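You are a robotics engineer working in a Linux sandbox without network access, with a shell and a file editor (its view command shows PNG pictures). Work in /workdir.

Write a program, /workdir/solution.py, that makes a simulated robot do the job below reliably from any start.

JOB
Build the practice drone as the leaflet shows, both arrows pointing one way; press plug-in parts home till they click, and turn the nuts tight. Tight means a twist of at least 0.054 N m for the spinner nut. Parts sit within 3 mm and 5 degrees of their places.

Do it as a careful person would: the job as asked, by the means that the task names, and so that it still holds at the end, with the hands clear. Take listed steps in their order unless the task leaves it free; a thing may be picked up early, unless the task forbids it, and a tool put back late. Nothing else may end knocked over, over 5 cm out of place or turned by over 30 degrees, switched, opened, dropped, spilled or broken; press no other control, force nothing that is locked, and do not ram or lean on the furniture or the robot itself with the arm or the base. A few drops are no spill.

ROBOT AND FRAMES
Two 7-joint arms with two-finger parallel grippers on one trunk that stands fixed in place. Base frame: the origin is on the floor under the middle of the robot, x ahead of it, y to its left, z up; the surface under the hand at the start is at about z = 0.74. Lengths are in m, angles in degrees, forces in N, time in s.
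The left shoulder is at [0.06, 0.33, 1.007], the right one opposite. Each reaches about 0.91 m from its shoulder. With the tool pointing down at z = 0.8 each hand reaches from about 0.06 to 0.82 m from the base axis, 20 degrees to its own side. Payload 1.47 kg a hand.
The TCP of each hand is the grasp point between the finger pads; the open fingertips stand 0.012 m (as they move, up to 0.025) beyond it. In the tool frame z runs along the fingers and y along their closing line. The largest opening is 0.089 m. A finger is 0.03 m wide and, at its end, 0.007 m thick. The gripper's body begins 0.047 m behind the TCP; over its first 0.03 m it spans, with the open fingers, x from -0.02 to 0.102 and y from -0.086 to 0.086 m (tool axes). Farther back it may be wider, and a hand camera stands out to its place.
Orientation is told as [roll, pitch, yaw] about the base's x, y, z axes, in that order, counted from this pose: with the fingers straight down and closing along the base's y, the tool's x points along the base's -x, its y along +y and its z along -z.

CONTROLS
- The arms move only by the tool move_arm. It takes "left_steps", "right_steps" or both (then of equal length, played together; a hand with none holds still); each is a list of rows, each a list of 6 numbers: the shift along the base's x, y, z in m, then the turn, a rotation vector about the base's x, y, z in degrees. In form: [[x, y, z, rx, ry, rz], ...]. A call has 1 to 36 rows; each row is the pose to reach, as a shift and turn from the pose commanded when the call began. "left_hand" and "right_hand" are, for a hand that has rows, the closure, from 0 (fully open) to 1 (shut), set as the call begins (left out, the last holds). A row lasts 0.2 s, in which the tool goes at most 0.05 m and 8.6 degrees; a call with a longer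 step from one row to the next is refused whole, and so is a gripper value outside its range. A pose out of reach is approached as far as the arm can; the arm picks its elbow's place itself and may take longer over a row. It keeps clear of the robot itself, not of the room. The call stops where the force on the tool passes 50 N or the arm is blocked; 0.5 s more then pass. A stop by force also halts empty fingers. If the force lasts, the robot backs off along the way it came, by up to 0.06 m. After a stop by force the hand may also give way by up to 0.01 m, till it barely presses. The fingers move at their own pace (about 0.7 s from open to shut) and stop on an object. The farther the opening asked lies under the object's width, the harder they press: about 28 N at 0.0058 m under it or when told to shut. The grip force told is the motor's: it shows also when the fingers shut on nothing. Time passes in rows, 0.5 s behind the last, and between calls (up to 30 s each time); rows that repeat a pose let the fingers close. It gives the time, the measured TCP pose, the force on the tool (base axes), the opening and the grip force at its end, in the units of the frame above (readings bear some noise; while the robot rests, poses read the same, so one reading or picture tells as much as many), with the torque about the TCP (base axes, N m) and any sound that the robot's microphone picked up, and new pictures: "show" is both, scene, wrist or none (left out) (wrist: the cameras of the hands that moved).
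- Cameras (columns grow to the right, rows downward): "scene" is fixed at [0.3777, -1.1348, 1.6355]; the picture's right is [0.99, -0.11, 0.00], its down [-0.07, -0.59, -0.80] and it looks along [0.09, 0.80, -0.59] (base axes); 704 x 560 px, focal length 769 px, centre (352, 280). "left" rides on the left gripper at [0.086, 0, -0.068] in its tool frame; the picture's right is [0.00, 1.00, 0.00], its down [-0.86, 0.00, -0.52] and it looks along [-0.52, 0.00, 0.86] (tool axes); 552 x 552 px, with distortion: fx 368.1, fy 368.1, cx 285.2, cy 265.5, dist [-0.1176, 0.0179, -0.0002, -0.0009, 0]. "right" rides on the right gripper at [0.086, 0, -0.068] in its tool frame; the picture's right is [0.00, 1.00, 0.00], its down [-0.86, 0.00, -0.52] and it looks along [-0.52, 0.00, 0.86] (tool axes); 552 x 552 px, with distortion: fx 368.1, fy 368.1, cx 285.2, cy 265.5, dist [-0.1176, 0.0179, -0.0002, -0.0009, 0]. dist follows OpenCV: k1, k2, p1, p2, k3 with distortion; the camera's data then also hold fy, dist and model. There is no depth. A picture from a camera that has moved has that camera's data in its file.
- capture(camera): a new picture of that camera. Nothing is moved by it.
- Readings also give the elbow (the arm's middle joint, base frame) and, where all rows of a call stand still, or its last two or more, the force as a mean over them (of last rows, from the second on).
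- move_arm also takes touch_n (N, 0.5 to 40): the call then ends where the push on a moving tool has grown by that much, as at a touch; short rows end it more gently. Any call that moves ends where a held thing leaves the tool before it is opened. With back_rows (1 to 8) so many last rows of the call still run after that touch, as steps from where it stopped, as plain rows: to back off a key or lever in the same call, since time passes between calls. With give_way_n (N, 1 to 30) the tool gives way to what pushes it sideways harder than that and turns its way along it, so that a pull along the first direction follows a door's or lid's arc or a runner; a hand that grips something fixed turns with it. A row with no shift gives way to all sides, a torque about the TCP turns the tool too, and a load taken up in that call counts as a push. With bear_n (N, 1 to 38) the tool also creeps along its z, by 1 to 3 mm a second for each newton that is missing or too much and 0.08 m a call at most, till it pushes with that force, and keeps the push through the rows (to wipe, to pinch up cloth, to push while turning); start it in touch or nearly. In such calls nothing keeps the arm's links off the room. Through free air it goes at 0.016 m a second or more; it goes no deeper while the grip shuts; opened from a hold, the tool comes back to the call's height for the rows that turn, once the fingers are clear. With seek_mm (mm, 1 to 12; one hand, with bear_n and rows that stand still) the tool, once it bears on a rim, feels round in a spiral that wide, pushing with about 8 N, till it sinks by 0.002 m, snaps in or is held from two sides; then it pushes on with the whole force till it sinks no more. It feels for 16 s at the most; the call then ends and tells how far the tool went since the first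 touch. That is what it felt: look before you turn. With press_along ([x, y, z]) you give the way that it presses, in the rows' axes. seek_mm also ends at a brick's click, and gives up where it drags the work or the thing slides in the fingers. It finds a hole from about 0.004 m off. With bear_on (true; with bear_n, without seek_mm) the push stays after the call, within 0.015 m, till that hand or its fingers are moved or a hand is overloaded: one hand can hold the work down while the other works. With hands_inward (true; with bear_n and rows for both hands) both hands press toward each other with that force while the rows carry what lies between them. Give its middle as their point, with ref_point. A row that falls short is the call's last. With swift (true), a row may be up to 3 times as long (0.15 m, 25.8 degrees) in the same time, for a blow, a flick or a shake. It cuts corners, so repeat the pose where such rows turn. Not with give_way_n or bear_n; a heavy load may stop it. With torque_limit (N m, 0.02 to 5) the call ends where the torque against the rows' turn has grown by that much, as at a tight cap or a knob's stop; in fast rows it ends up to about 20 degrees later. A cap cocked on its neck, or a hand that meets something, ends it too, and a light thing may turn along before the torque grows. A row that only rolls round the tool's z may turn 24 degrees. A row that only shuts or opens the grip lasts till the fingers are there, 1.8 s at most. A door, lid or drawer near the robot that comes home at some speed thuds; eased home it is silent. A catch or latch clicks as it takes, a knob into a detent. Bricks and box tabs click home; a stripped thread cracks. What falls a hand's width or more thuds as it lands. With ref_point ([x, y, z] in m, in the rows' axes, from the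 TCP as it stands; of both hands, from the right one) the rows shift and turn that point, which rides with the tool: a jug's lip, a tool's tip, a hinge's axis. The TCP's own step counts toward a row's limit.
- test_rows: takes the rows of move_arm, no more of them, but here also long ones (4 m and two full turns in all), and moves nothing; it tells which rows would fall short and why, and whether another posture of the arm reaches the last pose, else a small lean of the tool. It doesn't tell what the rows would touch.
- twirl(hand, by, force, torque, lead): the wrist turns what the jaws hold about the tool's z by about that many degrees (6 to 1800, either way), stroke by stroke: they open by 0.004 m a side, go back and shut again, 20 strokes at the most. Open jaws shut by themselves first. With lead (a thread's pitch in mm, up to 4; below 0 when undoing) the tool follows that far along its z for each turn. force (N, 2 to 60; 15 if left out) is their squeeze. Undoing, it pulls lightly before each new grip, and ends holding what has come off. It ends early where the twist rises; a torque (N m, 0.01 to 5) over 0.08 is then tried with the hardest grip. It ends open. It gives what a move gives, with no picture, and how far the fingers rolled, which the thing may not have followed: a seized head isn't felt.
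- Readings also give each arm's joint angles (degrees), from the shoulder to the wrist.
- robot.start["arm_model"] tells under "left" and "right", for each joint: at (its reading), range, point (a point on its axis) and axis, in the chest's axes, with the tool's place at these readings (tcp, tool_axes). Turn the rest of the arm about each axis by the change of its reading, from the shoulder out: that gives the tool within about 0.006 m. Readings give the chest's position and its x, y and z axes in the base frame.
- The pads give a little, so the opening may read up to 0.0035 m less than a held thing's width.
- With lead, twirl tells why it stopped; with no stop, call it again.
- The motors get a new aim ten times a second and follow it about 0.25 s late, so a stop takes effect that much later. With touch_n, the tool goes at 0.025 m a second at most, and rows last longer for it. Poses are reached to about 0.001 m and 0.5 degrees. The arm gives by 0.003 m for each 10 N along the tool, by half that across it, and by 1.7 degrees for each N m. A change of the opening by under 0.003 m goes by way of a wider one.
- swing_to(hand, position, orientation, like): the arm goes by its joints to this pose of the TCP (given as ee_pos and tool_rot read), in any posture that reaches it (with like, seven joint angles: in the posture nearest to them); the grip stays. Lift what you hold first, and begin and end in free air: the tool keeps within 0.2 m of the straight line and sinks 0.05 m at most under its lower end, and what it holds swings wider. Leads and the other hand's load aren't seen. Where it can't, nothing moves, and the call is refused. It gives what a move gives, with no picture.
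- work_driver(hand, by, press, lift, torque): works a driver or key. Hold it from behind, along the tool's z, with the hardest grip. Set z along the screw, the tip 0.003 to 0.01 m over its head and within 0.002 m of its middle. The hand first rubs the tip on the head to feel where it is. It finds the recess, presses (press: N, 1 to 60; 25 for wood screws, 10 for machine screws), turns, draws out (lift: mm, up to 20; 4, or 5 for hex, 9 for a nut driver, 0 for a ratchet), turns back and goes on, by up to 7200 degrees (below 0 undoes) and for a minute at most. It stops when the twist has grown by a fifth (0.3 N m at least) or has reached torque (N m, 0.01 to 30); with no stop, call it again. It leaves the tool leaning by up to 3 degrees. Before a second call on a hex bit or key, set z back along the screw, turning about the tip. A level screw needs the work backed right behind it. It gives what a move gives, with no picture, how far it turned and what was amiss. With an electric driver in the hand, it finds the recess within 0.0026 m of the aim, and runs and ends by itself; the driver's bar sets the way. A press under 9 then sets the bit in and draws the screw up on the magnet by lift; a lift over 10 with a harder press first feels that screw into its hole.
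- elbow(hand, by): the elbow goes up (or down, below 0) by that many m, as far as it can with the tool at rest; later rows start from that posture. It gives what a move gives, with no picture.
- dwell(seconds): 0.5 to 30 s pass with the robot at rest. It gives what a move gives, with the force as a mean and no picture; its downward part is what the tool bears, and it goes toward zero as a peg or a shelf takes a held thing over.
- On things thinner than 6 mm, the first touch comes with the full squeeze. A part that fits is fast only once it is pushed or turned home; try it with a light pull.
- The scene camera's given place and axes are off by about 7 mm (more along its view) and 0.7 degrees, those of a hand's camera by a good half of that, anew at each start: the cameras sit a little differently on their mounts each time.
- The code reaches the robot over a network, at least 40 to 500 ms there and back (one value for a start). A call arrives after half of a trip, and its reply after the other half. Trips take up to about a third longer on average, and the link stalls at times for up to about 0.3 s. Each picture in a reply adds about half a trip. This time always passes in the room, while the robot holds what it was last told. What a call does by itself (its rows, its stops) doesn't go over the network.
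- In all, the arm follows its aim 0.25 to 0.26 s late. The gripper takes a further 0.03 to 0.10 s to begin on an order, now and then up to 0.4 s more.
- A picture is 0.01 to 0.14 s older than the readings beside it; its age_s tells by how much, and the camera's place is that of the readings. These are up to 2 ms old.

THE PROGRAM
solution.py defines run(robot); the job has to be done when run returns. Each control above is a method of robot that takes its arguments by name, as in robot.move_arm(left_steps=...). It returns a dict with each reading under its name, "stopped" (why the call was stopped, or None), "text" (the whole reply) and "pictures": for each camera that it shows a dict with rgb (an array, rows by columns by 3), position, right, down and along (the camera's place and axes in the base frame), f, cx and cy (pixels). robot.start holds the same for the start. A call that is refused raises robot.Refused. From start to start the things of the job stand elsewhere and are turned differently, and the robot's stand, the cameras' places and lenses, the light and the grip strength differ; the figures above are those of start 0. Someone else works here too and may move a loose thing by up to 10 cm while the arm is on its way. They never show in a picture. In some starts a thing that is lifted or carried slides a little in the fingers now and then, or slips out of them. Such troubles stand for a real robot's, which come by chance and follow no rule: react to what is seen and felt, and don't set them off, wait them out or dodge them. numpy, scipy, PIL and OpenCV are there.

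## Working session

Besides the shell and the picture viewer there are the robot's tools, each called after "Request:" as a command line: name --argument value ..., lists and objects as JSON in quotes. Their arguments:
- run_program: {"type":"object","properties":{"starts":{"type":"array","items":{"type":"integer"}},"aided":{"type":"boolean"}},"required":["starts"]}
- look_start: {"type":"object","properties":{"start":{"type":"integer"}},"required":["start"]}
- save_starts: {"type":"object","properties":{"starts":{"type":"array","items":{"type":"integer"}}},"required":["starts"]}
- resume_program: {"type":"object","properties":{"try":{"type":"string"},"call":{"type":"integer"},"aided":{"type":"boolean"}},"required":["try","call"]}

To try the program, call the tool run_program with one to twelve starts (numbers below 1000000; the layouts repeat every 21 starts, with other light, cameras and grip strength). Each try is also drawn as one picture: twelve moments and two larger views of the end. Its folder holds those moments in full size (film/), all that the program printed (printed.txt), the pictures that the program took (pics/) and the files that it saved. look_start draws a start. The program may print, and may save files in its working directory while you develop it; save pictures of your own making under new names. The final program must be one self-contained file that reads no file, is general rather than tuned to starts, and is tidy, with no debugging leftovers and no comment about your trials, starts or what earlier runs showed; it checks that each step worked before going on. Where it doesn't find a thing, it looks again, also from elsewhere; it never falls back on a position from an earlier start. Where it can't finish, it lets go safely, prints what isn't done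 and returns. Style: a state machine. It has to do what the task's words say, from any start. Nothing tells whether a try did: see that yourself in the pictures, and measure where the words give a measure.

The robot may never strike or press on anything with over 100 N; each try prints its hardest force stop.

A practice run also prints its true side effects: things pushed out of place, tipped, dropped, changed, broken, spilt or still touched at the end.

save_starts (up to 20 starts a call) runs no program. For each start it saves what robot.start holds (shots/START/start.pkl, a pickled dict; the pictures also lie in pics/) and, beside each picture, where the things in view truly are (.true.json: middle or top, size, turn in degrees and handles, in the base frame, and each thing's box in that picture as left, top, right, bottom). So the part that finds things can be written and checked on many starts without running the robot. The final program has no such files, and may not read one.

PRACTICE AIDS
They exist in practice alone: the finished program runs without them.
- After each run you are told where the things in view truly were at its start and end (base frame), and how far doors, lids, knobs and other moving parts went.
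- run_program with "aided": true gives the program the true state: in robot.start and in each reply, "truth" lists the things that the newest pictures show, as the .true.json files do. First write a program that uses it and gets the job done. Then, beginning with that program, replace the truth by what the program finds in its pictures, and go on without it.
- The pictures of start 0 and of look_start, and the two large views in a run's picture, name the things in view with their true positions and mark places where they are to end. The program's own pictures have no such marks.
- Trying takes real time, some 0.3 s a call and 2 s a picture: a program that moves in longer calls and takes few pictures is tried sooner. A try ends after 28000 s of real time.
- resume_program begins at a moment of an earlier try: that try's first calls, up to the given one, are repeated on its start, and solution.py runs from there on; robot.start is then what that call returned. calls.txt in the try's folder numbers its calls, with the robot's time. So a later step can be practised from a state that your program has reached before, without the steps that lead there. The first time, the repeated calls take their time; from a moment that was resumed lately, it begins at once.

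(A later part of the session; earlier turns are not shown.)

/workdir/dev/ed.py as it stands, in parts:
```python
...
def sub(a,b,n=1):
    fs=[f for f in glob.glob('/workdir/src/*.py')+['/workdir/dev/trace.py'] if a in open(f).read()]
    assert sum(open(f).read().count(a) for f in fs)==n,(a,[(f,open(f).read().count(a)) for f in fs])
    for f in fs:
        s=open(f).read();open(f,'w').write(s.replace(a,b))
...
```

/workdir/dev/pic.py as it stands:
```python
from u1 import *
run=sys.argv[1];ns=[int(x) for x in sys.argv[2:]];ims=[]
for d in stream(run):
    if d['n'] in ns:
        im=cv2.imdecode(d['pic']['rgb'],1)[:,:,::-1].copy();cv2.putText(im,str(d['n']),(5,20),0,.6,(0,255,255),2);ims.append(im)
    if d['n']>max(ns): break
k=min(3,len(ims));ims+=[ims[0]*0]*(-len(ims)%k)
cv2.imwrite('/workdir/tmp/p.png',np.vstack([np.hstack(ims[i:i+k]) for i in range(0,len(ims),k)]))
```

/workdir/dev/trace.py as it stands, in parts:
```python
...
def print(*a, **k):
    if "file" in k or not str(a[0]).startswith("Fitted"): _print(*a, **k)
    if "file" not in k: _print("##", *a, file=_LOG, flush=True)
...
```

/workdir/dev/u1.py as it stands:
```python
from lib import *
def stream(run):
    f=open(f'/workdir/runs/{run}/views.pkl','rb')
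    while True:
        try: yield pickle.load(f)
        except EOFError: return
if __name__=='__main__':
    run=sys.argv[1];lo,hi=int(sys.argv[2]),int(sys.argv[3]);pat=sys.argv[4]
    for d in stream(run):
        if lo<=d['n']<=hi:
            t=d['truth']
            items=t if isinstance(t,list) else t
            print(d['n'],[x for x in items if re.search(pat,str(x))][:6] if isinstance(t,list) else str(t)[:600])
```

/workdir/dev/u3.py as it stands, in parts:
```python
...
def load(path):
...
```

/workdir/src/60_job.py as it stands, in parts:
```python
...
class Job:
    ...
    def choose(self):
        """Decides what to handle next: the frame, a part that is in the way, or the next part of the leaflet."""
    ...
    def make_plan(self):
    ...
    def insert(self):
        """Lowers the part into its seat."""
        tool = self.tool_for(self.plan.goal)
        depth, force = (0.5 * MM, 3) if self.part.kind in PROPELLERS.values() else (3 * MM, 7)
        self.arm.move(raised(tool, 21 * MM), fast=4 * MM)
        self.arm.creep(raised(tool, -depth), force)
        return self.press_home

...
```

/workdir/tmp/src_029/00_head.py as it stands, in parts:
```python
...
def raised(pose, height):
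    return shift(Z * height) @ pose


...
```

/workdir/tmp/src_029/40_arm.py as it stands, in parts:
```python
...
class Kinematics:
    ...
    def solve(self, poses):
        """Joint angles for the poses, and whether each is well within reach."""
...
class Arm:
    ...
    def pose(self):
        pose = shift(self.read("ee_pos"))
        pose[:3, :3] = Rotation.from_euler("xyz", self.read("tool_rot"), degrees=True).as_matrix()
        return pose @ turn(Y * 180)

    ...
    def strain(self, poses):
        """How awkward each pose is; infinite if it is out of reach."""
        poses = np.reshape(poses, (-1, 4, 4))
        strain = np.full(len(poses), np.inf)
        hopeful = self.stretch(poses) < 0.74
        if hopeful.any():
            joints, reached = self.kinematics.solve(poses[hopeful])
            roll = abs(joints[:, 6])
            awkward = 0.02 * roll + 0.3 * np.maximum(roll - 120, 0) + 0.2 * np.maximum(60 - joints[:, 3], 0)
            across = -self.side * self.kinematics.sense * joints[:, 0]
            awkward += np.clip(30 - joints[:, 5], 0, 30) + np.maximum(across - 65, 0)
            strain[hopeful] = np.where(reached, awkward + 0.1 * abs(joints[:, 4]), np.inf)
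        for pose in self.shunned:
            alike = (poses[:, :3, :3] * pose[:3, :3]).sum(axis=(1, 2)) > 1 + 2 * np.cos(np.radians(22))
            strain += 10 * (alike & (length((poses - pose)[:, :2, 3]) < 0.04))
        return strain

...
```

```bash
cd /workdir; grep -v "genexpr" runs/029_start65/trace.txt | sed -n 652,668p | cut -c1-175; grep -n "^##" runs/029_start65/trace.txt | head -14 | cut -c1-100; cd dev; python pic.py 029_start74 262 267
```

```text
     plan fit direct=True right cost 8 lean 0 w38 from [ 680.  -315.1    0. ] y1.0 t0.0 to [493.6  52.4  31. ] y41.1 t0.0 2.3s
  437 997.1 l move_13  [481.6 160.6 220.1] y-48.3 t0.2 F[ 0.1  0.4 -0.1] w36.2 J=[ 20 121   1  61 -27]   
  438 999.0 l swing  [328.8 600.1 310.2] y45.1 t0.1 F[-0.4  0.2 -0.1] w36.2 J=[ -1 122   0  77   0]   
  439 1004.3 r move_20 {'hand': 0.0} [ 663.8 -339.5  171.3] y-2.7 t0.5 F[0.3 0.2 0.5] w88.5 J=[ 19  87 -11  65   8]   
  440 1006.1 r move_6 {'hand': 0.0} [ 694.9 -315.   156.4] y1.4 t0.4 F[-0.6 -0.2  0.3] w88.5 J=[ 19  78 -13  67   7]   
  441 1006.9 r move_1 {'show': 'wrist'} [ 695.8 -315.3  156.2] y1.3 t0.4 F[-0.1  0.4 -0.3] w88.5 J=[ 19  78 -13  67   7]   
  442 1012.2 r move_20 {'hand': 0.0} [ 681.4 -350.9  150. ] y85.9 t29.2 F[-0.3  0.6  0.2] w88.5 J=[ 48  83  -4  64 -91]   
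  443 1013.8 r move_5 {'hand': 0.0} [ 681.  -353.2  150.1] y91.5 t31.0 F[0.4 0.6 0.9] w88.5 J=[ 49  78  -5  69 -96]   
  444 1014.6 r move_1 {'show': 'wrist'} [ 681.  -353.2  150.1] y91.5 t31.0 F[ 0.3  0.1 -0.2] w88.5 J=[ 49  78  -5  69 -96]   
     find antenna mast: ['0.89 [ 680.2 -315.4    0. ] y-0.8 t0.0']
     plan fit direct=True right cost 8 lean 0 w38 from [ 680.2 -315.4    0. ] y-0.8 t0.0 to [493.6  52.4  31. ] y41.1 t0.0 2.0s
grasp [antenna mast] real 962
  445 1022.6 r move_20 {'hand': 0.44} [ 681.4 -319.2  105.5] y7.3 t2.8 F[-1.1  0.3 -0.6] w50.0 J=[ 19  90 -13  53   2]   
  446 1024.4 r move_6 {'hand': 0.44} [ 681.3 -316.1  100.4] y-0.8 t0.1 F[-0.5 -0.2  1.2] w50.0 J=[ 17  86 -12  58   9]   
  447 1025.2 r move_1 {'show': 'wrist'} [ 681.2 -315.9  100.6] y-0.8 t0.1 F[-0.1  0.5 -0.7] w50.0 J=[ 17  87 -12  57   9]   
     fit/grasp 0.07 n130 d[-0.6  0.   0. ][0. 0. 0.]
## Trying again: the antenna mast has moved
205:## Fitted: flight controller
265:## Fitted: canopy
324:## Fitted: battery
382:## Fitted: red motor on the red arm
602:## Fitted: green motor on the green arm
661:## Fitted: blue motor on the blue arm
696:## Trying again: stopped in row 13 (left hand): the held thing left the tool; the commanded pose
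823:## Fitted: yellow motor on the yellow arm
843:## Trying again: the antenna mast has moved
866:## Trying again: the antenna mast has moved
934:## Fitted: antenna mast
993:## Fitted: black propeller on the red arm
1050:## Fitted: black propeller on the blue arm
1107:## Fitted: orange propeller on the green arm
```

View /workdir/tmp/p.png

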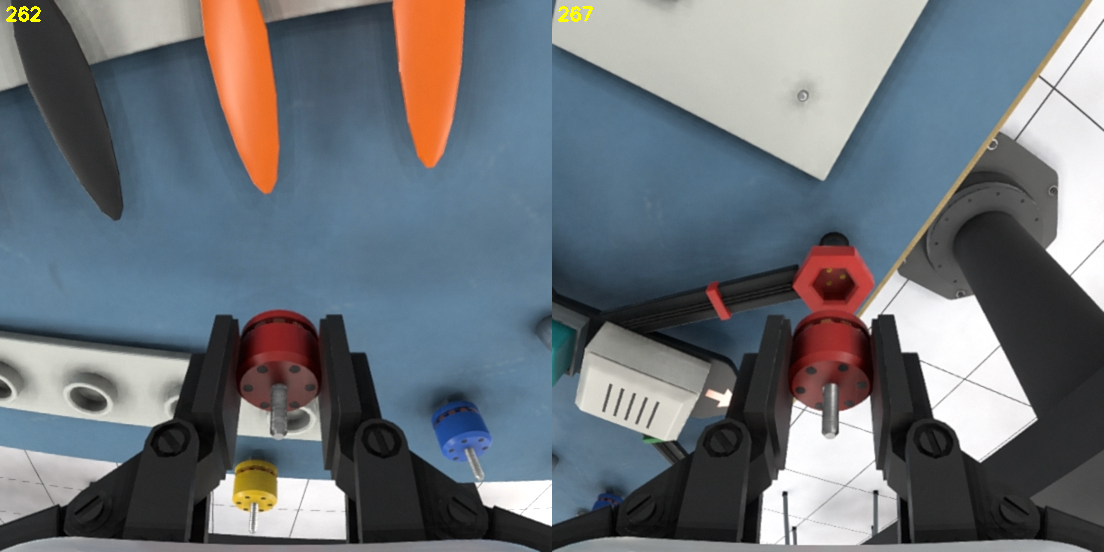

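```bash
cd /workdir/dev; python pic.py 029_start65 444 447
```

```text
(no output)
```

View /workdir/tmp/p.png

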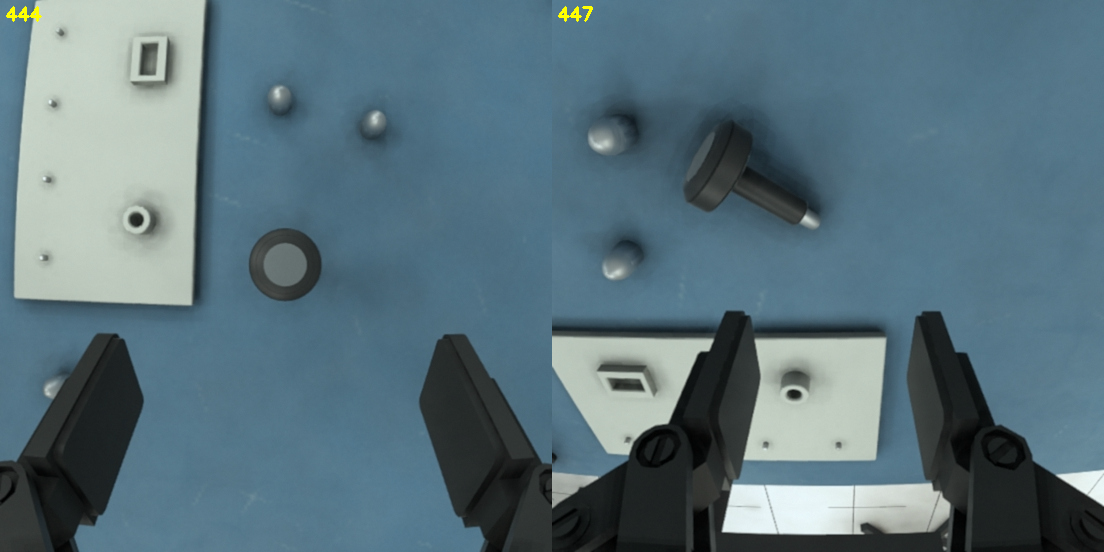

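```bash
cd /workdir; grep -v genexpr runs/029_start94/trace.txt | grep -B9 "found no way there; nothing moved" | grep -v "^##" | cut -c1-175 | head -40
```

```text
  143 312.6 l move_1 {'show': 'wrist'} [355.4 452.   95. ] y88.2 t30.6 F[-0.1 -0.2 -0.3] w89.0 J=[ 45 164 -28  31 105]   
     find red motor: ['0.68 [375.2 492.1  14. ] y-86.5 t90.0']
     find red motor: []
     find red motor: []
     plan fit direct=False left cost 58 lean 37 w28 from [375.2 492.1  14. ] y-86.5 t90.0 to [504. 558.   0.] y-56.5 t0.0 0.3s
grasp [red motor] real 410
  144 322.4 l move_20 {'hand': 0.55} [346.7 488.1  93.5] y7.3 t52.0 F[0.3 0.8 0.4] w39.7 J=[ -97  163 -162    6   84]   
  145 323.8 l move_4 {'hand': 0.55} [346.7 489.7  93.8] y4.2 t53.1 F[0.3 0.7 1.3] w39.7 J=[-101  161 -160    3   75]   
  146 327.3 l move_14  [345.1 489.7 173.9] y4.2 t53.1 F[ 0.  -0.2  0.3] w39.7 J=[ -74  162 -139  -12   72]   
  REFUSED swing_to it found no way there; nothing moved
--
  162 366.5 l move_1 {'show': 'wrist'} [354.9 451.9  94.5] y88.5 t31.1 F[-0.2  0.   0.4] w88.6 J=[ 37 163 -35  33 110]   
     find red motor: ['0.67 [375.2 491.9  14. ] y-86.6 t90.0']
     find red motor: []
     find red motor: []
     plan fit direct=False left cost 68 lean 37 w28 from [375.2 491.9  14. ] y-86.6 t90.0 to [504. 558.   0.] y-56.6 t0.0 0.3s
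grasp [red motor] real 446
  163 376.5 l move_20 {'hand': 0.55} [346.1 487.7  94.5] y6.6 t51.9 F[ 0.6 -0.4  0.3] w39.9 J=[ -98  164 -159    7   78]   
  164 377.9 l move_4 {'hand': 0.55} [345.9 490.8  94.3] y3.5 t52.9 F[ 0.3 -0.3 -0.2] w39.9 J=[-101  162 -158    3   72]   
  165 381.3 l move_14  [346.  491.7 174.6] y3.1 t52.9 F[ 0.4 -0.6  0.6] w39.9 J=[ -74  161 -141  -12   74]   
  REFUSED swing_to it found no way there; nothing moved
```

```bash
cd /workdir; for r in 028_start56 028_start60; do grep -v genexpr runs/$r/trace.txt | grep -m1 -B6 -A5 "passed its limit" | cut -c1-250; echo; done
```

```text
  561 1487.8 r twirl {'by': 900, 'force': 12, 'torque': 0.08, 'lead': 0.8} [383.3 120.  102.2] y66.3 t0.1 F[ 0.5 -0.2  0.3] w15.4 J=[ 24 106 -13  50  -3] ['pop'] it has come off its thread and is still held {'fingers rolled': 174.0, 'strokes': 3}
  562 1489.4 r move_3 {'hand': 0.73} [383.3 120.  102.2] y66.3 t0.1 F[-0.3 -0.4  0.4] w24.0 J=[ 24 106 -13  50  -3]   
  563 1490.5 r move_2  [383.3 119.8  97.5] y66.3 t0.1 F[-0.7 -0.8 -0.6] w24.0 J=[ 24 106 -14  50  -3]   
  564 1547.3 r twirl {'by': 900, 'force': 12, 'torque': 0.08, 'lead': 0.8} [382.8 119.2  96.4] y65.2 t0.5 F[ 0.2 -0.2  0.2] w24.7 J=[ 23 106 -14  50  -2]   {'fingers rolled': 900.0, 'strokes': 7}
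  565 1548.6 r move_3 {'hand': 0.73} [382.9 119.2  96.4] y65.2 t0.5 F[-0.5 -0.8 -0.3] w23.5 J=[ 23 106 -14  50  -2]   
  566 1549.5 r move_1  [383.  118.6  98.3] y65.2 t0.1 F[-0.1  0.  -0.2] w23.5 J=[ 23 107 -13  50  -2]   
  567 1582.8 r twirl {'by': 900, 'force': 20, 'torque': 0.08, 'lead': 0.8} [382.8 120.   98.2] y74.8 t0.6 F[ 0.4 -0.5 -0.2] w15.8 J=[ 25 106 -15  51 -10]  the force on the tool passed its limit at 50 N (the readings are from after the stop) {'stops s
  568 1584.1 r move_3 {'hand': 0.73} [383.1 119.7  99.1] y74.8 t0.6 F[-0.3 -0.2 -0.5] w24.0 J=[ 25 106 -15  51 -10]   {'stops so far': '1, the hardest at 50 N'}
  569 1585.0 r move_1  [383.3 119.7  99.3] y74.8 t0.1 F[ 0.3 -0.3  0.6] w24.0 J=[ 25 106 -14  50 -11]   {'stops so far': '1, the hardest at 50 N'}
  570 1628.7 r twirl {'by': 900, 'force': 20, 'torque': 0.08, 'lead': 0.8} [383.5 120.9  98.4] y55.1 t0.3 F[-0.5 -0.7 -0.9] w25.1 J=[ 22 106 -12  50   7]  the twist at the wrist rose to the torque asked for {'stops so far': '1, the hardest at 50 N', 
  571 1630.0 r move_3 {'hand': 0.73} [383.5 120.9  98.4] y55.1 t0.3 F[-0.9 -0.3 -0.1] w24.5 J=[ 22 106 -12  50   7]   {'stops so far': '1, the hardest at 50 N'}
  572 1630.8 r move_1  [383.5 120.9  98.4] y55.1 t0.3 F[0.7 0.5 0.4] w24.5 J=[ 22 106 -12  50   7]   {'stops so far': '1, the hardest at 50 N'}

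  443 1068.6 r move_1 {'show': 'wrist'} [423.7   3.9 128.8] y49.2 t0.3 F[-0.6 -0.1  0.2] w15.6 J=[ 39 119 -12  50   2]   
     fit/track_frame 0.89 n238 d[ 0.2 -0.4  0. ][ 0.   0.  -0.1]
set_nut [spinner nut] real 869
  444 1070.8 r move_6  [425.1   6.1 111.7] y49.3 t0.2 F[0.1 0.6 0. ] w15.6 J=[ 38 120 -14  47   3]   
  445 1074.0 r move_12 {'touch_n': 3} [424.8   5.3 102.1] y49.2 t0.2 F[-0.7  0.1 -0.2] w15.6 J=[ 37 121 -15  46   4] ['pop'] the force on the tool changed by as much as was asked 
tighten [spinner nut] real 875
  446 1086.8 r twirl {'by': 900, 'force': 12, 'torque': 0.08, 'lead': 0.8} [424.3   5.9 103.2] y69.2 t0.4 F[ 0.3 -0.1  0.5] w16.1 J=[ 36 121 -14  46 -16]  the force on the tool passed its limit at 50 N (the readings are from after the stop) {'stops s
  447 1088.3 r move_3 {'hand': 0.73} [424.4   5.5 101.9] y69.2 t0.3 F[ 0.3 -0.8  0.2] w23.7 J=[ 36 121 -14  45 -16]   {'stops so far': '1, the hardest at 50 N'}
  448 1089.4 r move_2  [424.5   6.   97.2] y69.1 t0.2 F[-0.5 -0.4 -0.5] w23.7 J=[ 35 121 -15  46 -16]   {'stops so far': '1, the hardest at 50 N'}
  449 1139.1 r twirl {'by': 900, 'force': 12, 'torque': 0.08, 'lead': 0.8} [425.2   6.1  96.5] y-110.5 t0.9 F[0.3 0.3 0.2] w23.7 J=[  3 121   0  44 153]   {'stops so far': '1, the hardest at 50 N', 'fingers rolled': 900.0, 'strokes': 6}
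  450 1140.4 r move_3 {'hand': 0.73} [425.2   6.1  96.5] y-110.5 t0.9 F[ 0.3 -0.7  0.1] w23.7 J=[  3 121   0  44 153]   {'stops so far': '1, the hardest at 50 N'}
  451 1141.5 r move_2  [424.4   6.3  98.8] y-110.6 t0.1 F[0.4 0.  0.4] w23.7 J=[  2 121  -1  44 154]   {'stops so far': '1, the hardest at 50 N'}
```

```bash
cd /workdir; grep "plan " runs/029_start94/trace.txt | sed -n 7,16p | cut -c1-150; cat > dev/z3.py <<'EOF'
from u3 import *
fs=sorted(glob.glob('/workdir/runs/029_start94/state_*'))
job=load(fs[3]);job.choose();p=job.make_plan();a=p.arm
print(a.kinematics.limits.T)
t=job.part.pose@p.grip.pose
print(job.part.kind.name,p.cost,p.grip.lean,a.kinematics.solve([t,raised(t,.05),raised(t,.15)])[0].round())
EOF
cd dev; python z3.py; cd ..; cat runs/02[789]_*/trace.txt | grep -o "J=\[[^]]*\]" | tr -d 'J=[]' | awk '{b=int($2/5)*5; c[b]++} END{for(k in c) if (k+0>=130) print k,c[k]}' | sort -n | tr '\n' ';'
```

```text
     plan fit direct=False left cost 59 lean 37 w28 from [375.4 492.2  14. ] y-85.9 t90.0 to [504. 558.   0.] y-55.9 t0.0 0.7s
     plan fit direct=False left cost 58 lean 37 w28 from [375.2 492.1  14. ] y-86.5 t90.0 to [504. 558.   0.] y-56.5 t0.0 0.3s
     plan fit direct=False left cost 68 lean 37 w28 from [375.2 492.1  14. ] y-86.5 t90.0 to [504. 558.   0.] y-56.5 t0.0 0.3s
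     plan fit direct=False left cost 68 lean 37 w28 from [375.2 491.9  14. ] y-86.6 t90.0 to [504. 558.   0.] y-56.6 t0.0 0.3s
     plan fit direct=False left cost 77 lean 53 w28 from [375.2 491.9  14. ] y-86.6 t90.0 to [504. 558.   0.] y33.4 t0.0 0.3s
     plan fit direct=False left cost 77 lean 53 w28 from [375.3 491.9  14. ] y-86.6 t90.0 to [504. 558.   0.] y33.4 t0.0 0.3s
     plan fit direct=True left cost 6 lean 0 w28 from [504. 558.   0.] y33.4 t0.0 to [456.2 110.4  31. ] y-43.7 t0.0 1.3s
     plan fit direct=True left cost 6 lean 0 w28 from [504.1 559.    0. ] y54.4 t0.0 to [456.2 110.4  31. ] y16.3 t0.0 1.2s
     plan fit direct=True left cost 6 lean 0 w28 from [384.9 633.9   0. ] y-5.8 t0.0 to [506.7 316.8  31. ] y-43.7 t0.0 1.5s
     plan fit direct=True left cost 6 lean 0 w28 from [384.8 634.    0. ] y54.2 t0.0 to [506.7 316.8  31. ] y16.3 t0.0 1.2s
[[-175. -116. -175.   -3. -175.  -95. -175.]
 [ 175.  118.  175.  181.  175.  178.  175.]]
red motor 58.726148798133934 37 [[  -3.  -28.    0.  166.   75.  -11. -100.]
 [ -41.  -19.    0.  173.  123.   35. -153.]
 [ -35.  -50.    0.  178.   83.   24. -102.]]
130 826;135 438;140 468;145 433;150 282;155 260;160 323;165 155;170 15;
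```

```bash
cd /workdir/dev; python - <<'EOF'
import sys; sys.path.insert(0,'/workdir/dev')
from ed import *
sub('''            roll = abs(joints[:, 6])
            awkward = 0.02 * roll + 0.3 * np.maximum(roll - 120, 0) + 0.2 * np.maximum(60 - joints[:, 3], 0)
            across = -self.side * self.kinematics.sense * joints[:, 0]
''','''            elbow, roll, across = joints[:, 3], abs(joints[:, 6]), -self.side * self.kinematics.sense * joints[:, 0]
            awkward = 0.02 * roll + 0.3 * np.maximum(roll - 120, 0)
            awkward += 0.2 * np.maximum(60 - elbow, 0) + 3 * np.maximum(elbow - 163, 0)
''')
EOF
python z3.py | tail -3; cd ..; cat src/00_head.py src/10_solids.py
```

```text
red motor 88.4118374152177 37 [[  -3.  -28.    0.  166.   75.  -11. -100.]
 [ -41.  -19.    0.  173.  123.   35. -153.]
 [ -35.  -50.    0.  178.   83.   24. -102.]]
"""Builds the practice drone with two arms, guided by the hand cameras.

The job is a state machine (class Job). It surveys the table, calibrates both hand
cameras on the drone's frame and brings the frame into reach if need be. Each part
then goes through find, plan, grasp, carry, insert (or screw) and check, in the
leaflet's order. A part that lies, is too far off or has shifted in the fingers is
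stood on a free spot first.

Poses are 4x4 matrices in the base frame; lengths are in metres, angles in degrees.
"""
import contextlib
import functools
import itertools
import re
from collections import namedtuple

import cv2
import numpy as np
from scipy.optimize import least_squares
from scipy.spatial import ConvexHull
from scipy.spatial.transform import Rotation

MM = 0.001
TABLE = 0.74
HANDS = ("left", "right")
X, Y, Z = np.eye(3)


# ---------------------------------------------------------------- geometry

def shift(offset):
    pose = np.eye(4)
    pose[:3, 3] = offset
    return pose


def turn(vector):
    pose = np.eye(4)
    pose[:3, :3] = cv2.Rodrigues(np.radians(np.asarray(vector, float)))[0]
    return pose


def inverse(pose):
    back = np.eye(4)
    back[:3, :3] = pose[:3, :3].T
    back[:3, 3] = -pose[:3, :3].T @ pose[:3, 3]
    return back


def apply(pose, points):
    return np.asarray(points) @ pose[:3, :3].T + pose[:3, 3]


def place(pose):
    return pose[:3, 3].copy()


def moved_to(pose, position):
    return shift(position - place(pose)) @ pose


def raised(pose, height):
    return shift(Z * height) @ pose


def nudged(pose, step):
    """The pose shifted by step[:3] and turned about its own origin by step[3:]."""
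    return moved_to(turn(step[3:]) @ pose, place(pose) + step[:3])


def step_between(start, end):
    spin = Rotation.from_matrix(end[:3, :3] @ start[:3, :3].T).as_rotvec(degrees=True)
    return np.r_[place(end) - place(start), spin]


def length(vector):
    return np.linalg.norm(vector, axis=-1)


def unit(vector):
    return vector / np.maximum(length(vector), 1e-12)[..., None]


def bearing(vector):
    return np.degrees(np.arctan2(vector[1], vector[0]))


def wrap(angle, period=360):
    return (angle + period / 2) % period - period / 2


def angle_between(a, b):
    return np.degrees(np.arccos(np.clip(unit(a) @ unit(b), -1, 1)))


def tool_pose(position, heading, lean=0):
    """Fingers down, camera side toward heading; lean swings the fingers that way."""
    return shift(position) @ turn(Z * heading) @ turn(-Y * lean) @ turn(X * 180)


# ---------------------------------------------------------------- solids

class Solid:
    """A convex piece of one colour, from its corners in millimetres."""

    def __init__(self, colour, corners):
        hull = ConvexHull(np.array(corners, float))
        planes = np.unique(hull.equations.round(5), axis=0)
        self.colour = colour
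        self.points = hull.points[hull.vertices] * MM
        self.normals, self.offsets = planes[:, :3], planes[:, 3] * MM
        self.middle = self.points.mean(axis=0)
        self.radius = length(self.points - self.middle).max()

    def crossing(self, starts, ends):
        """The shares of each line at which it enters and leaves the solid."""
        height = starts @ self.normals.T + self.offsets
        rate = (ends - starts) @ self.normals.T + 1e-12
        share = -height / rate
        return np.where(rate < 0, share, -np.inf).max(axis=1), np.where(rate > 0, share, np.inf).min(axis=1)

    def hides(self, eye, points, beyond=-0.3 * MM):
        rays = points - eye
        near = length(np.cross(unit(rays), self.middle - eye)) < self.radius
        if near.any():
            enter, leave = self.crossing(eye, points[near])
            near[near] = (enter < leave) & (leave > 0) & (enter < 1 + beyond / length(rays[near]))
        return near


def lathe(colour, profile, at=(0, 0), sides=24):
    """A solid of revolution from (radius, z) pairs."""
    angles = np.arange(sides) * 2 * np.pi / sides
    return Solid(colour, [(at[0] + radius * np.cos(a), at[1] + radius * np.sin(a), z)
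                          for radius, z in profile for a in angles])


def block(colour, levels, at=(0, 0)):
    """A box from (half x, half y, z) levels."""
    return Solid(colour, [(at[0] + i * x, at[1] + j * y, z) for x, y, z in levels for i in (-1, 1) for j in (-1, 1)])


def slab(colour, half_outline, low, high):
    """A prism whose outline is mirrored in x."""
    return Solid(colour, [(i * x, y, z) for x, y in half_outline for i in (-1, 1) for z in (low, high)])


def spun(solid, angle):
    return Solid(solid.colour, apply(turn(Z * angle), solid.points) / MM)


def lifted(solid, height):
    return Solid(solid.colour, solid.points / MM + Z * height)


def corners(solids):
    return np.concatenate([solid.points for solid in solids])


OPEN = 0.0888


def fingertip(opening):
    """How far the fingertips stand beyond the TCP; the fingers swing on 55 mm links."""
    return np.sqrt(0.055 ** 2 - (0.0355 - (OPEN - opening) / 2) ** 2) - 0.030


@functools.lru_cache(maxsize=None)
def fingers(millimetres, margin=0):
    """Both fingers and their links at that opening, in the tool frame."""
    inner, tip = millimetres / 2, fingertip(millimetres * MM) / MM
    sections = [[(15, inner, inner + 7, tip), (15, inner, inner + 8, tip - 18)],
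                [(15, inner, inner + 14, tip - 18), (15, inner, inner + 18, tip - 38)],
                [(18, inner + 2, inner + 19, tip - 38), (18, inner + 2, inner + 42, tip - 58)],
                [(18, inner + 2, inner + 42, tip - 50), (18, 12, 48, -80)]]
    return [Solid("gripper", [(i * (x + margin), side * y, z + margin) for x, near, far, z in section
                              for y in (near - margin, far + margin) for i in (-1, 1)])
            for section in sections for side in (-1, 1)]


HAND = [block("gripper", [(30, 50, -60), (30, 50, -78)], (10, 0)),
        block("gripper", [(42, 60, -78), (42, 60, -130)]),
        block("gripper", [(13, 30, -80), (13, 30, -125)], (-54, 0)),
        block("gripper", [(22, 26, -47), (30, 26, -105)], (82, 0)),
        lathe("gripper", [(55, -130), (55, -330)], sides=8)]


@functools.lru_cache(maxsize=None)
def gripper_points(millimetres):
    """Points all over the two fingertips, and over the rest of the gripper."""
    def scatter(solids, count):
        lines = [np.linspace(a, b, count) for solid in solids for a, b in itertools.combinations(solid.points, 2)]
        return np.unique(np.concatenate(lines).round(4), axis=0)

    solids = fingers(millimetres)
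    return scatter(solids[:2], 7), np.r_[scatter(solids[2:] + HAND[-1:], 3), scatter(HAND[:-1], 7)]
```

```bash
cd /workdir; sed -n 1,60p src/20_vision.py; sed -n 110,230p src/25_find.py; cat src/27_nut.py
```

```text
# ---------------------------------------------------------------- pictures

MOUNT = shift([0.0865, 0, -0.068]) @ turn(Z * 90) @ turn(X * -31.15)
TABLE_RGB = np.array([78, 106, 126])
HUES = {  # hue, its tolerance, least saturation
    "red": (0, 10, 0.42), "orange": (21, 10, 0.5), "yellow": (48, 13, 0.45), "green": (135, 28, 0.3),
    "teal": (181, 11, 0.45), "blue": (224, 11, 0.5), "purple": (268, 22, 0.3),
}

Seen = namedtuple("Seen", "solids pose")
Edges = namedtuple("Edges", "view points normals pixels found")
Fit = namedtuple("Fit", "pose score count")


def table_pixels(rgb):
    rgb = rgb[::4, ::4].reshape(-1, 3) + 1.0
    blue, green = np.log(rgb[:, 2] / rgb[:, 0]), np.log(rgb[:, 1] / rgb[:, 0])
    return rgb[(blue > 0.25) & (blue < 0.95) & (green > 0.45 * blue) & (green < 0.85 * blue) & (rgb[:, 2] > 50)]


class Lens:
    """What is learnt about one hand camera: its error of mounting and its colour cast."""

    def __init__(self):
        self.error = np.zeros(7)  # shift in mm, turn in degrees, zoom in per cent
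        self.gain = np.ones(3)

    def balance(self, views):
        """Sets the gain so that the blue table has the same colour in every camera."""
        self.gain = TABLE_RGB / np.median(np.concatenate([table_pixels(view.rgb[:330]) for view in views]), axis=0)


class View:
    """A picture from a hand camera, with the tool's pose at that moment."""

    def __init__(self, picture, lens, opening):
        self.rgb, self.lens, self.opening = picture["rgb"], lens, opening
        self.focal = np.array([picture["f"], picture.get("fy", picture["f"])])
        self.centre = np.array([picture["cx"], picture["cy"]])
        self.distortion = np.array(picture.get("dist", np.zeros(5)), float)
        self.given = shift(picture["position"])
        self.given[:3, :3] = Rotation.from_matrix(np.c_[picture["right"], picture["down"], picture["along"]]).as_matrix()
        self.tool = self.given @ inverse(MOUNT)

    @property
    def camera(self):
        return self.given @ shift(self.lens.error[:3] * MM) @ turn(self.lens.error[3:6])

    @property
    def gripper(self):
        return Seen(fingers(round(self.opening / MM), 0.7), self.tool)

    def project(self, points):
        local = apply(inverse(self.camera), points)
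        depth = np.maximum(local[..., 2], 1e-3)
        a, b = local[..., 0] / depth, local[..., 1] / depth
        k1, k2, p1, p2 = self.distortion[:4]
        r = a * a + b * b
        bent = 1 + k1 * r + k2 * r * r
        flat = np.stack([a * bent + 2 * p1 * a * b + p2 * (r + 2 * a * a),
def likely_spots(kind, proofs, centre, half, supports):
    """Where on the table the kind may be, the likeliest spot first; it is most expected at the centre."""
    cell, merits, grids = 3 * MM, [], []
    for rest, support in itertools.product(kind.rests[:2], supports[1:2] if len(kind.rests) > 1 else supports[::2]):
        grid = level_grid(np.r_[centre[:2], TABLE + support + apply(rest, kind.middle)[2]], half, cell)
        images = np.array([levelled(view, proof, grid) for view, proof in proofs.items()])
        layer = 10 * Z, images.sum(axis=0) / (abs(images).sum(axis=0) + 0.3)
        merits.append(np.max([likeness(kind, attitude, [layer], cell) for attitude in attitudes(kind, rest)], axis=0))
        grids.append(grid)
    grids = np.reshape(grids, (-1, 3))
    merits = np.ravel(merits) * np.where(length(grids[:, :2] - centre[:2]) < 0.02, 1.3, 1)
    while merits.max() > (0.1 if kind is NUT else 0.25):
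        spot = grids[merits.argmax()]
        merits[length((grids - spot)[:, :2]) < min(1.5 * kind.radius, 30 * MM)] = 0
        yield spot


def examine(kind, proofs, spot, known, supports, axis):
    """The way of resting near that spot that best explains the pictures, if any does; axis: where the part should point."""
    views = showing(proofs, spot, known)[:4]
    cell = np.clip(kind.radius / 14, 1.2 * MM, 3 * MM)
    guesses = []
    for rest, support in itertools.product(kind.rests if views else [], supports):
        middle = np.r_[spot[:2], TABLE + support + apply(rest, kind.middle)[2]]
        grid = level_grid(middle, kind.radius + 25 * MM, cell)
        layers = [(place(view.camera) - middle, levelled(view, proofs[view], grid)) for view in views]
        for attitude in attitudes(kind, rest):
            merit = likeness(kind, attitude, layers, cell) * (length(grid - middle) < 18 * MM)
            pose = shift(grid[np.unravel_index(merit.argmax(), merit.shape)]) @ attitude @ shift(-kind.middle)
            guesses.append((merit.max() - support - 0.1 * (angle_between(pose[:3, 2], axis) > 20), pose, id(rest)))
    guesses = sorted((guess for guess in guesses if guess[0] > 0.4), key=lambda guess: -guess[0])
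    trials = []
    for rank, (merit, pose, rest) in enumerate(guesses):
        rivals = [other for _, other, its_rest in guesses[:rank] if its_rest == rest and other[:3, 2] @ pose[:3, 2] > 0]
        if rank > 2 and len(rivals) > 2 * (tilt(pose) < 1):
            continue
        reach = round(0.17 * min(kind.radius, 0.035) * views[0].focal[0] / length(place(views[0].camera) - spot))
        found = fit(views, kind.solids, pose, ON_TABLE, known, (max(reach, 2), max(reach // 2, 2), 2))
        if length(place(found.pose) - place(pose)) < 3 * MM + 0.2 * kind.radius:
            trials.append((merit, found))
    if not trials:
        return None
    merit, found = max(trials, key=lambda trial: trial[0] + trial[1].score)
    if len(views) > 1:
        leaning = fit(views, kind.solids, found.pose, ANY_WAY, known, (8, 5, 3, 2))
        found = leaning if leaning.score > found.score + 0.1 else found
    return found._replace(score=(merit + found.score) / 2)


def find(kind, views, known, centre, half, count=1, floor=0, axis=Z):
    """Up to so many parts of that kind in an area of the table, the most convincing first."""
    proofs = {view: evidence(view, kind.colour, known, floor > 0) for view in views}
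    supports, fits = floor + SUPPORTS, []
    for spot in itertools.islice(likely_spots(kind, proofs, centre, half, supports), count + 6):
        found = examine_nut(views, spot, known, supports) if kind is NUT else examine(kind, proofs, spot, known, supports, axis)
        if found and found.score > 0.5 and all(length(place(found.pose) - place(other.pose)) > 0.015 for other in fits):
            fits.append(found)
        if sum(other.score > 0.75 for other in fits) >= count:
            break
    return sorted(fits, key=lambda found: -found.score)


def as_sunk(view, solids, pose):
    """The pose of a held part: as it was, unless the picture clearly shows it lower."""
    stay, *trials = (fit([view], solids, raised(pose, -depth * MM), UPRIGHT[2:3] / 8, reaches=(3, 2)) for depth in range(0, 13, 2))
    best = max(trials, key=lambda trial: trial.score)
    return best.pose if best.score > max(stay.score + 0.15, 0.4) and best.pose[2, 3] < pose[2, 3] - 1.5 * MM else pose


def find_frame(views):
    """The frame's rough pose: where sockets of all four colours lie in their square."""
    cell = 3 * MM
    xs, ys = np.arange(0.2, 1.1, cell), np.arange(-0.8, 0.8, cell)
    grid = np.stack(np.meshgrid(xs, ys, [TABLE + 34 * MM]), axis=-1)[:, :, 0]
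    seen, shares = np.zeros(grid.shape[:2], np.float32), dict.fromkeys(SOCKETS, 0)
    for view in views:
        pixels = view.project(grid)
        visible = view.holds(pixels) & (sample(view.clear, pixels) > 0)
        seen += visible
        for colour in SOCKETS:
            shares[colour] = shares[colour] + visible * sample(view.mask(colour), pixels)
    for colour in SOCKETS:
        share = shares[colour] / (seen + 0.5)
        shares[colour] = np.maximum(cv2.GaussianBlur(share, (0, 0), 3) - cv2.GaussianBlur(share, (0, 0), 12), 0) ** 0.5
    best, pose = 1.9, None
    for yaw in range(0, 360, 2):
        votes = sum(np.roll(shares[colour], -np.round(apply(turn(Z * yaw), at)[1::-1] * MM / cell).astype(int), (0, 1))
                    for colour, at in SOCKETS.items())
        if votes.max() > best:
            row, column = np.unravel_index(votes.argmax(), votes.shape)
            best, pose = votes.max(), shift([xs[column], ys[row], TABLE]) @ turn(Z * yaw)
    return pose


def calibrate(views, frame):
    """Fits the cameras' errors of mounting and the frame's pose to the same pictures."""
    lenses = list(dict.fromkeys(view.lens for view in views))
    spread = np.r_[1, 1, 1, np.tile([5, 5, 5, 0.5, 0.5, 0.5, 0.3], len(lenses))]

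    def settle(values):
        for lens, error in zip(lenses, values[3:].reshape(-1, 7)):
            lens.error = error
        return nudged(frame, values[:3] @ ON_TABLE)

    values = np.concatenate([np.zeros(3)] + [lens.error for lens in lenses])
    views = [view for view in views if view.holds(view.project(place(frame)), -60)]
    for reach in (30, 18, 10, 5, 3, 2):
        solids = FRAME.solids if reach < 15 else [solid for solid in FRAME.solids if solid.colour in HUES]
        matches = [match_edges(view, solids, settle(values), reach) for view in views]

        def errors(trial):
            pose = settle(trial)
            return np.concatenate([misses(edges, pose) for edges in matches] + [trial / spread])

        values = least_squares(errors, values, loss="cauchy", f_scale=reach / 4, x_scale=spread, max_nfev=10).x
    return fit(views, FRAME.solids, settle(values), reaches=(2,))


# ---------------------------------------------------------------- telling nuts
# A polished nut has no colour of its own, so it is compared with a picture of what it would mirror.

TONES = np.float32([[0, 0.065, 0], [-0.167, 0, 0.167], [-0.16, 0.4, -0.24]]).T  # from RGB to brightness and two tints
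COMPASS = np.array([apply(turn(Z * angle), X) for angle in range(0, 360, 10)])

Match = namedtuple("Match", "pose gain share shown")  # what it explains, the same as a share, the share of the nut in sight


def nut_picture(attitude, eye, grid, around):
    """A nut amid ground of the colours around. For each cell: three tones, the nut's share, and the light on the ground."""
    solid, pose = NUT.solids[0], attitude @ shift(-NUT.middle)
    back, bottom, rays = inverse(pose), NUT.bottom(pose), unit(grid.reshape(-1, 3) - eye)
    enter, leave = solid.crossing(apply(back, eye), apply(back, eye + rays))
    hit, picture = enter < leave, np.zeros((len(rays), 5), np.float32)
    on_ground = eye + rays * (bottom - eye[2]) / rays[:, 2:]
    picture[:, 3] = hit
    picture[:, 4] = ~hit * np.maximum(1 - (10 * MM / length(on_ground - apply(pose, Z * 9 * MM))) ** 3, 0.62)
    rays, points = rays[hit], eye + rays[hit] * enter[hit, None]
    heights = apply(back, points) @ solid.normals.T + solid.offsets
    normals = unit(np.exp(heights / (0.2 * MM)) @ solid.normals) @ pose[:3, :3].T
    mirrored = rays - 2 * (rays * normals).sum(axis=1, keepdims=True) * normals
    sky, weights = (1 + mirrored[:, 2:]) / 2, np.exp(3 * mirrored @ COMPASS.T)
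    ground = weights @ around / weights.sum(axis=1, keepdims=True)
    colours = 8 + sky * [179, 183, 182] + 0.37 * sky * (1 - sky) * TABLE_RGB + 0.65 * (1 - sky) ** 2 * ground
    picture[hit, :3] = colours * (1 - 0.7 * np.exp((bottom - points[:, 2:]) / (6 * MM))) @ TONES
    return picture.reshape(*grid.shape[:2], 5)


def ground_layers(view, grid, known):
    """The ground's colours round the grid, and for each cell: its tones, the likest ground, that in its shade, and 1 if in sight."""
    image, free = view.image + 1, np.float32(view.clear > silhouettes(view, known))
    ring = (grid.mean(axis=(0, 1)) + 27 * MM * COMPASS)[None]
    around, bare = sample(image, view.project(ring[0])) / 0.95, levelled(view, free, ring)[0] > 0.9
    around[~bare] = np.median(around[bare], axis=0) if bare.any() else TABLE_RGB
    tones, grounds = sample(image, view.project(grid)) @ TONES, around[around[:, 0].argsort()[[3, 18, 32]]] @ TONES
    shaded = np.clip(tones @ grounds.T / length(grounds) ** 2, 0.6, 1.1)[..., None] * grounds
    choice = length(shaded - tones[:, :, None]).argmin(axis=2)
    shaded = np.take_along_axis(shaded, choice[..., None, None], 2)[:, :, 0]
    return around, np.dstack([tones, grounds[choice], shaded, levelled(view, free, grid)])


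def match_nut(views, middle, turns, known, cell, reach):
    """Of these turns and the shifts within reach, the one that explains most of what bare ground does not."""
    window, grid = level_grid(np.zeros(3), 17 * MM, cell), level_grid(middle, 17 * MM + reach, cell)
    within, count = length(window) < 17 * MM, len(grid) - len(window) + 1
    before, after, contrast, shown = np.zeros((4, len(turns), count, count))

    def unlike(first, second):
        return (in_sight * np.log1p(((first - second) ** 2).sum(axis=2, keepdims=True) / 3)).mean(axis=(2, 3))

    for view in views:
        eye, (around, layers) = place(view.camera) - middle, ground_layers(view, grid, known)
        layers = np.lib.stride_tricks.sliding_window_view(layers, within.shape, (0, 1))
        tones, ground, shaded, in_sight = np.split(layers[..., within], [3, 6, 9], axis=2)
        bare, blur = (shaded + 0.85 * ground) / 2, 1.3 * length(eye) / view.focal[0] / cell
        before += unlike(tones, bare)
        for i, attitude in enumerate(turns):
            nut = cv2.GaussianBlur(nut_picture(attitude, eye, window, around), (0, 0), blur)[within].T
            expected = ((1 - nut[3]) * shaded + nut[4] * ground) / 2
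            light = (in_sight * (tones - expected)[:, :, :1]) @ nut[0] / (in_sight @ nut[0] ** 2 + 1)
            expected += np.clip(light, 0.72, 1.08)[..., None] * nut[:3]
            after[i] += unlike(tones, expected)
            contrast[i] += unlike(expected, bare)
            shown[i] += in_sight[:, :, 0] @ nut[3] / nut[3].sum() / len(views)
    i, row, column = best = np.unravel_index((before - after).argmax(), after.shape)
    pose = shift(grid[row + len(window) // 2, column + len(window) // 2]) @ turns[i] @ shift(-NUT.middle)
    gain = before[best] - after[best]
    return Match(pose, gain, gain / max(before[best], contrast[best], 1e-3), shown[best])


def examine_nut(views, spot, known, supports):
    """The way of resting near that spot that best explains the pictures; None if none shows the spot."""
    views, rough, trials = showing(views, spot, known)[:3], [], []
    if not views:
        return None
    _, green, blue = sample(views[0].image, views[0].project(spot + 16 * MM * COMPASS)).T
    likeliest = supports[1 if np.median(green - blue) > 1 else 0]  # only the holders are greenish
    for rest, support in itertools.product(NUT.rests, supports):
        turns = [turn(Z * yaw) @ moved_to(rest, 0) for yaw in range(0, 360, 30 if tilt(rest) > 1 else 360)]
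        middle = np.r_[spot[:2], TABLE + support + apply(rest, NUT.middle)[2]]
        match = match_nut(views, middle, turns, known, 1.5 * MM, 9 * MM)
        rough.append((match.gain * (1.4 if support == likeliest else 1), support, match.pose))
    for _, support, pose in sorted(rough, key=lambda guess: -guess[0])[:2]:
        lying = tilt(pose) > 1
        for reverse in range(1 + lying):
            turns = [turn(Z * (180 * reverse + yaw)) @ moved_to(pose, 0) for yaw in (range(-18, 19, 6) if lying else [0])]
            match = match_nut(views, apply(pose, NUT.middle - Z * 3 * MM * reverse), turns, known, 0.75 * MM, 3 * MM)
            found = fit(views, NUT.solids, match.pose, ON_TABLE / 20, known, (3, 2))
            score = 0.3 + min(match.shown / 0.6, 1) * (0.5 * match.share + 0.3 * found.score)
            trials.append((score + 0.1 * (support == likeliest), found._replace(score=score)))
    return max(trials, key=lambda trial: trial[0])[1]
```

```bash
cd /workdir; cp tmp/src_029/40_arm.py src/40_arm.py; diff -r src tmp/src_029 | grep -c '^[<>]'; dev/build.sh
```

```text
9
```

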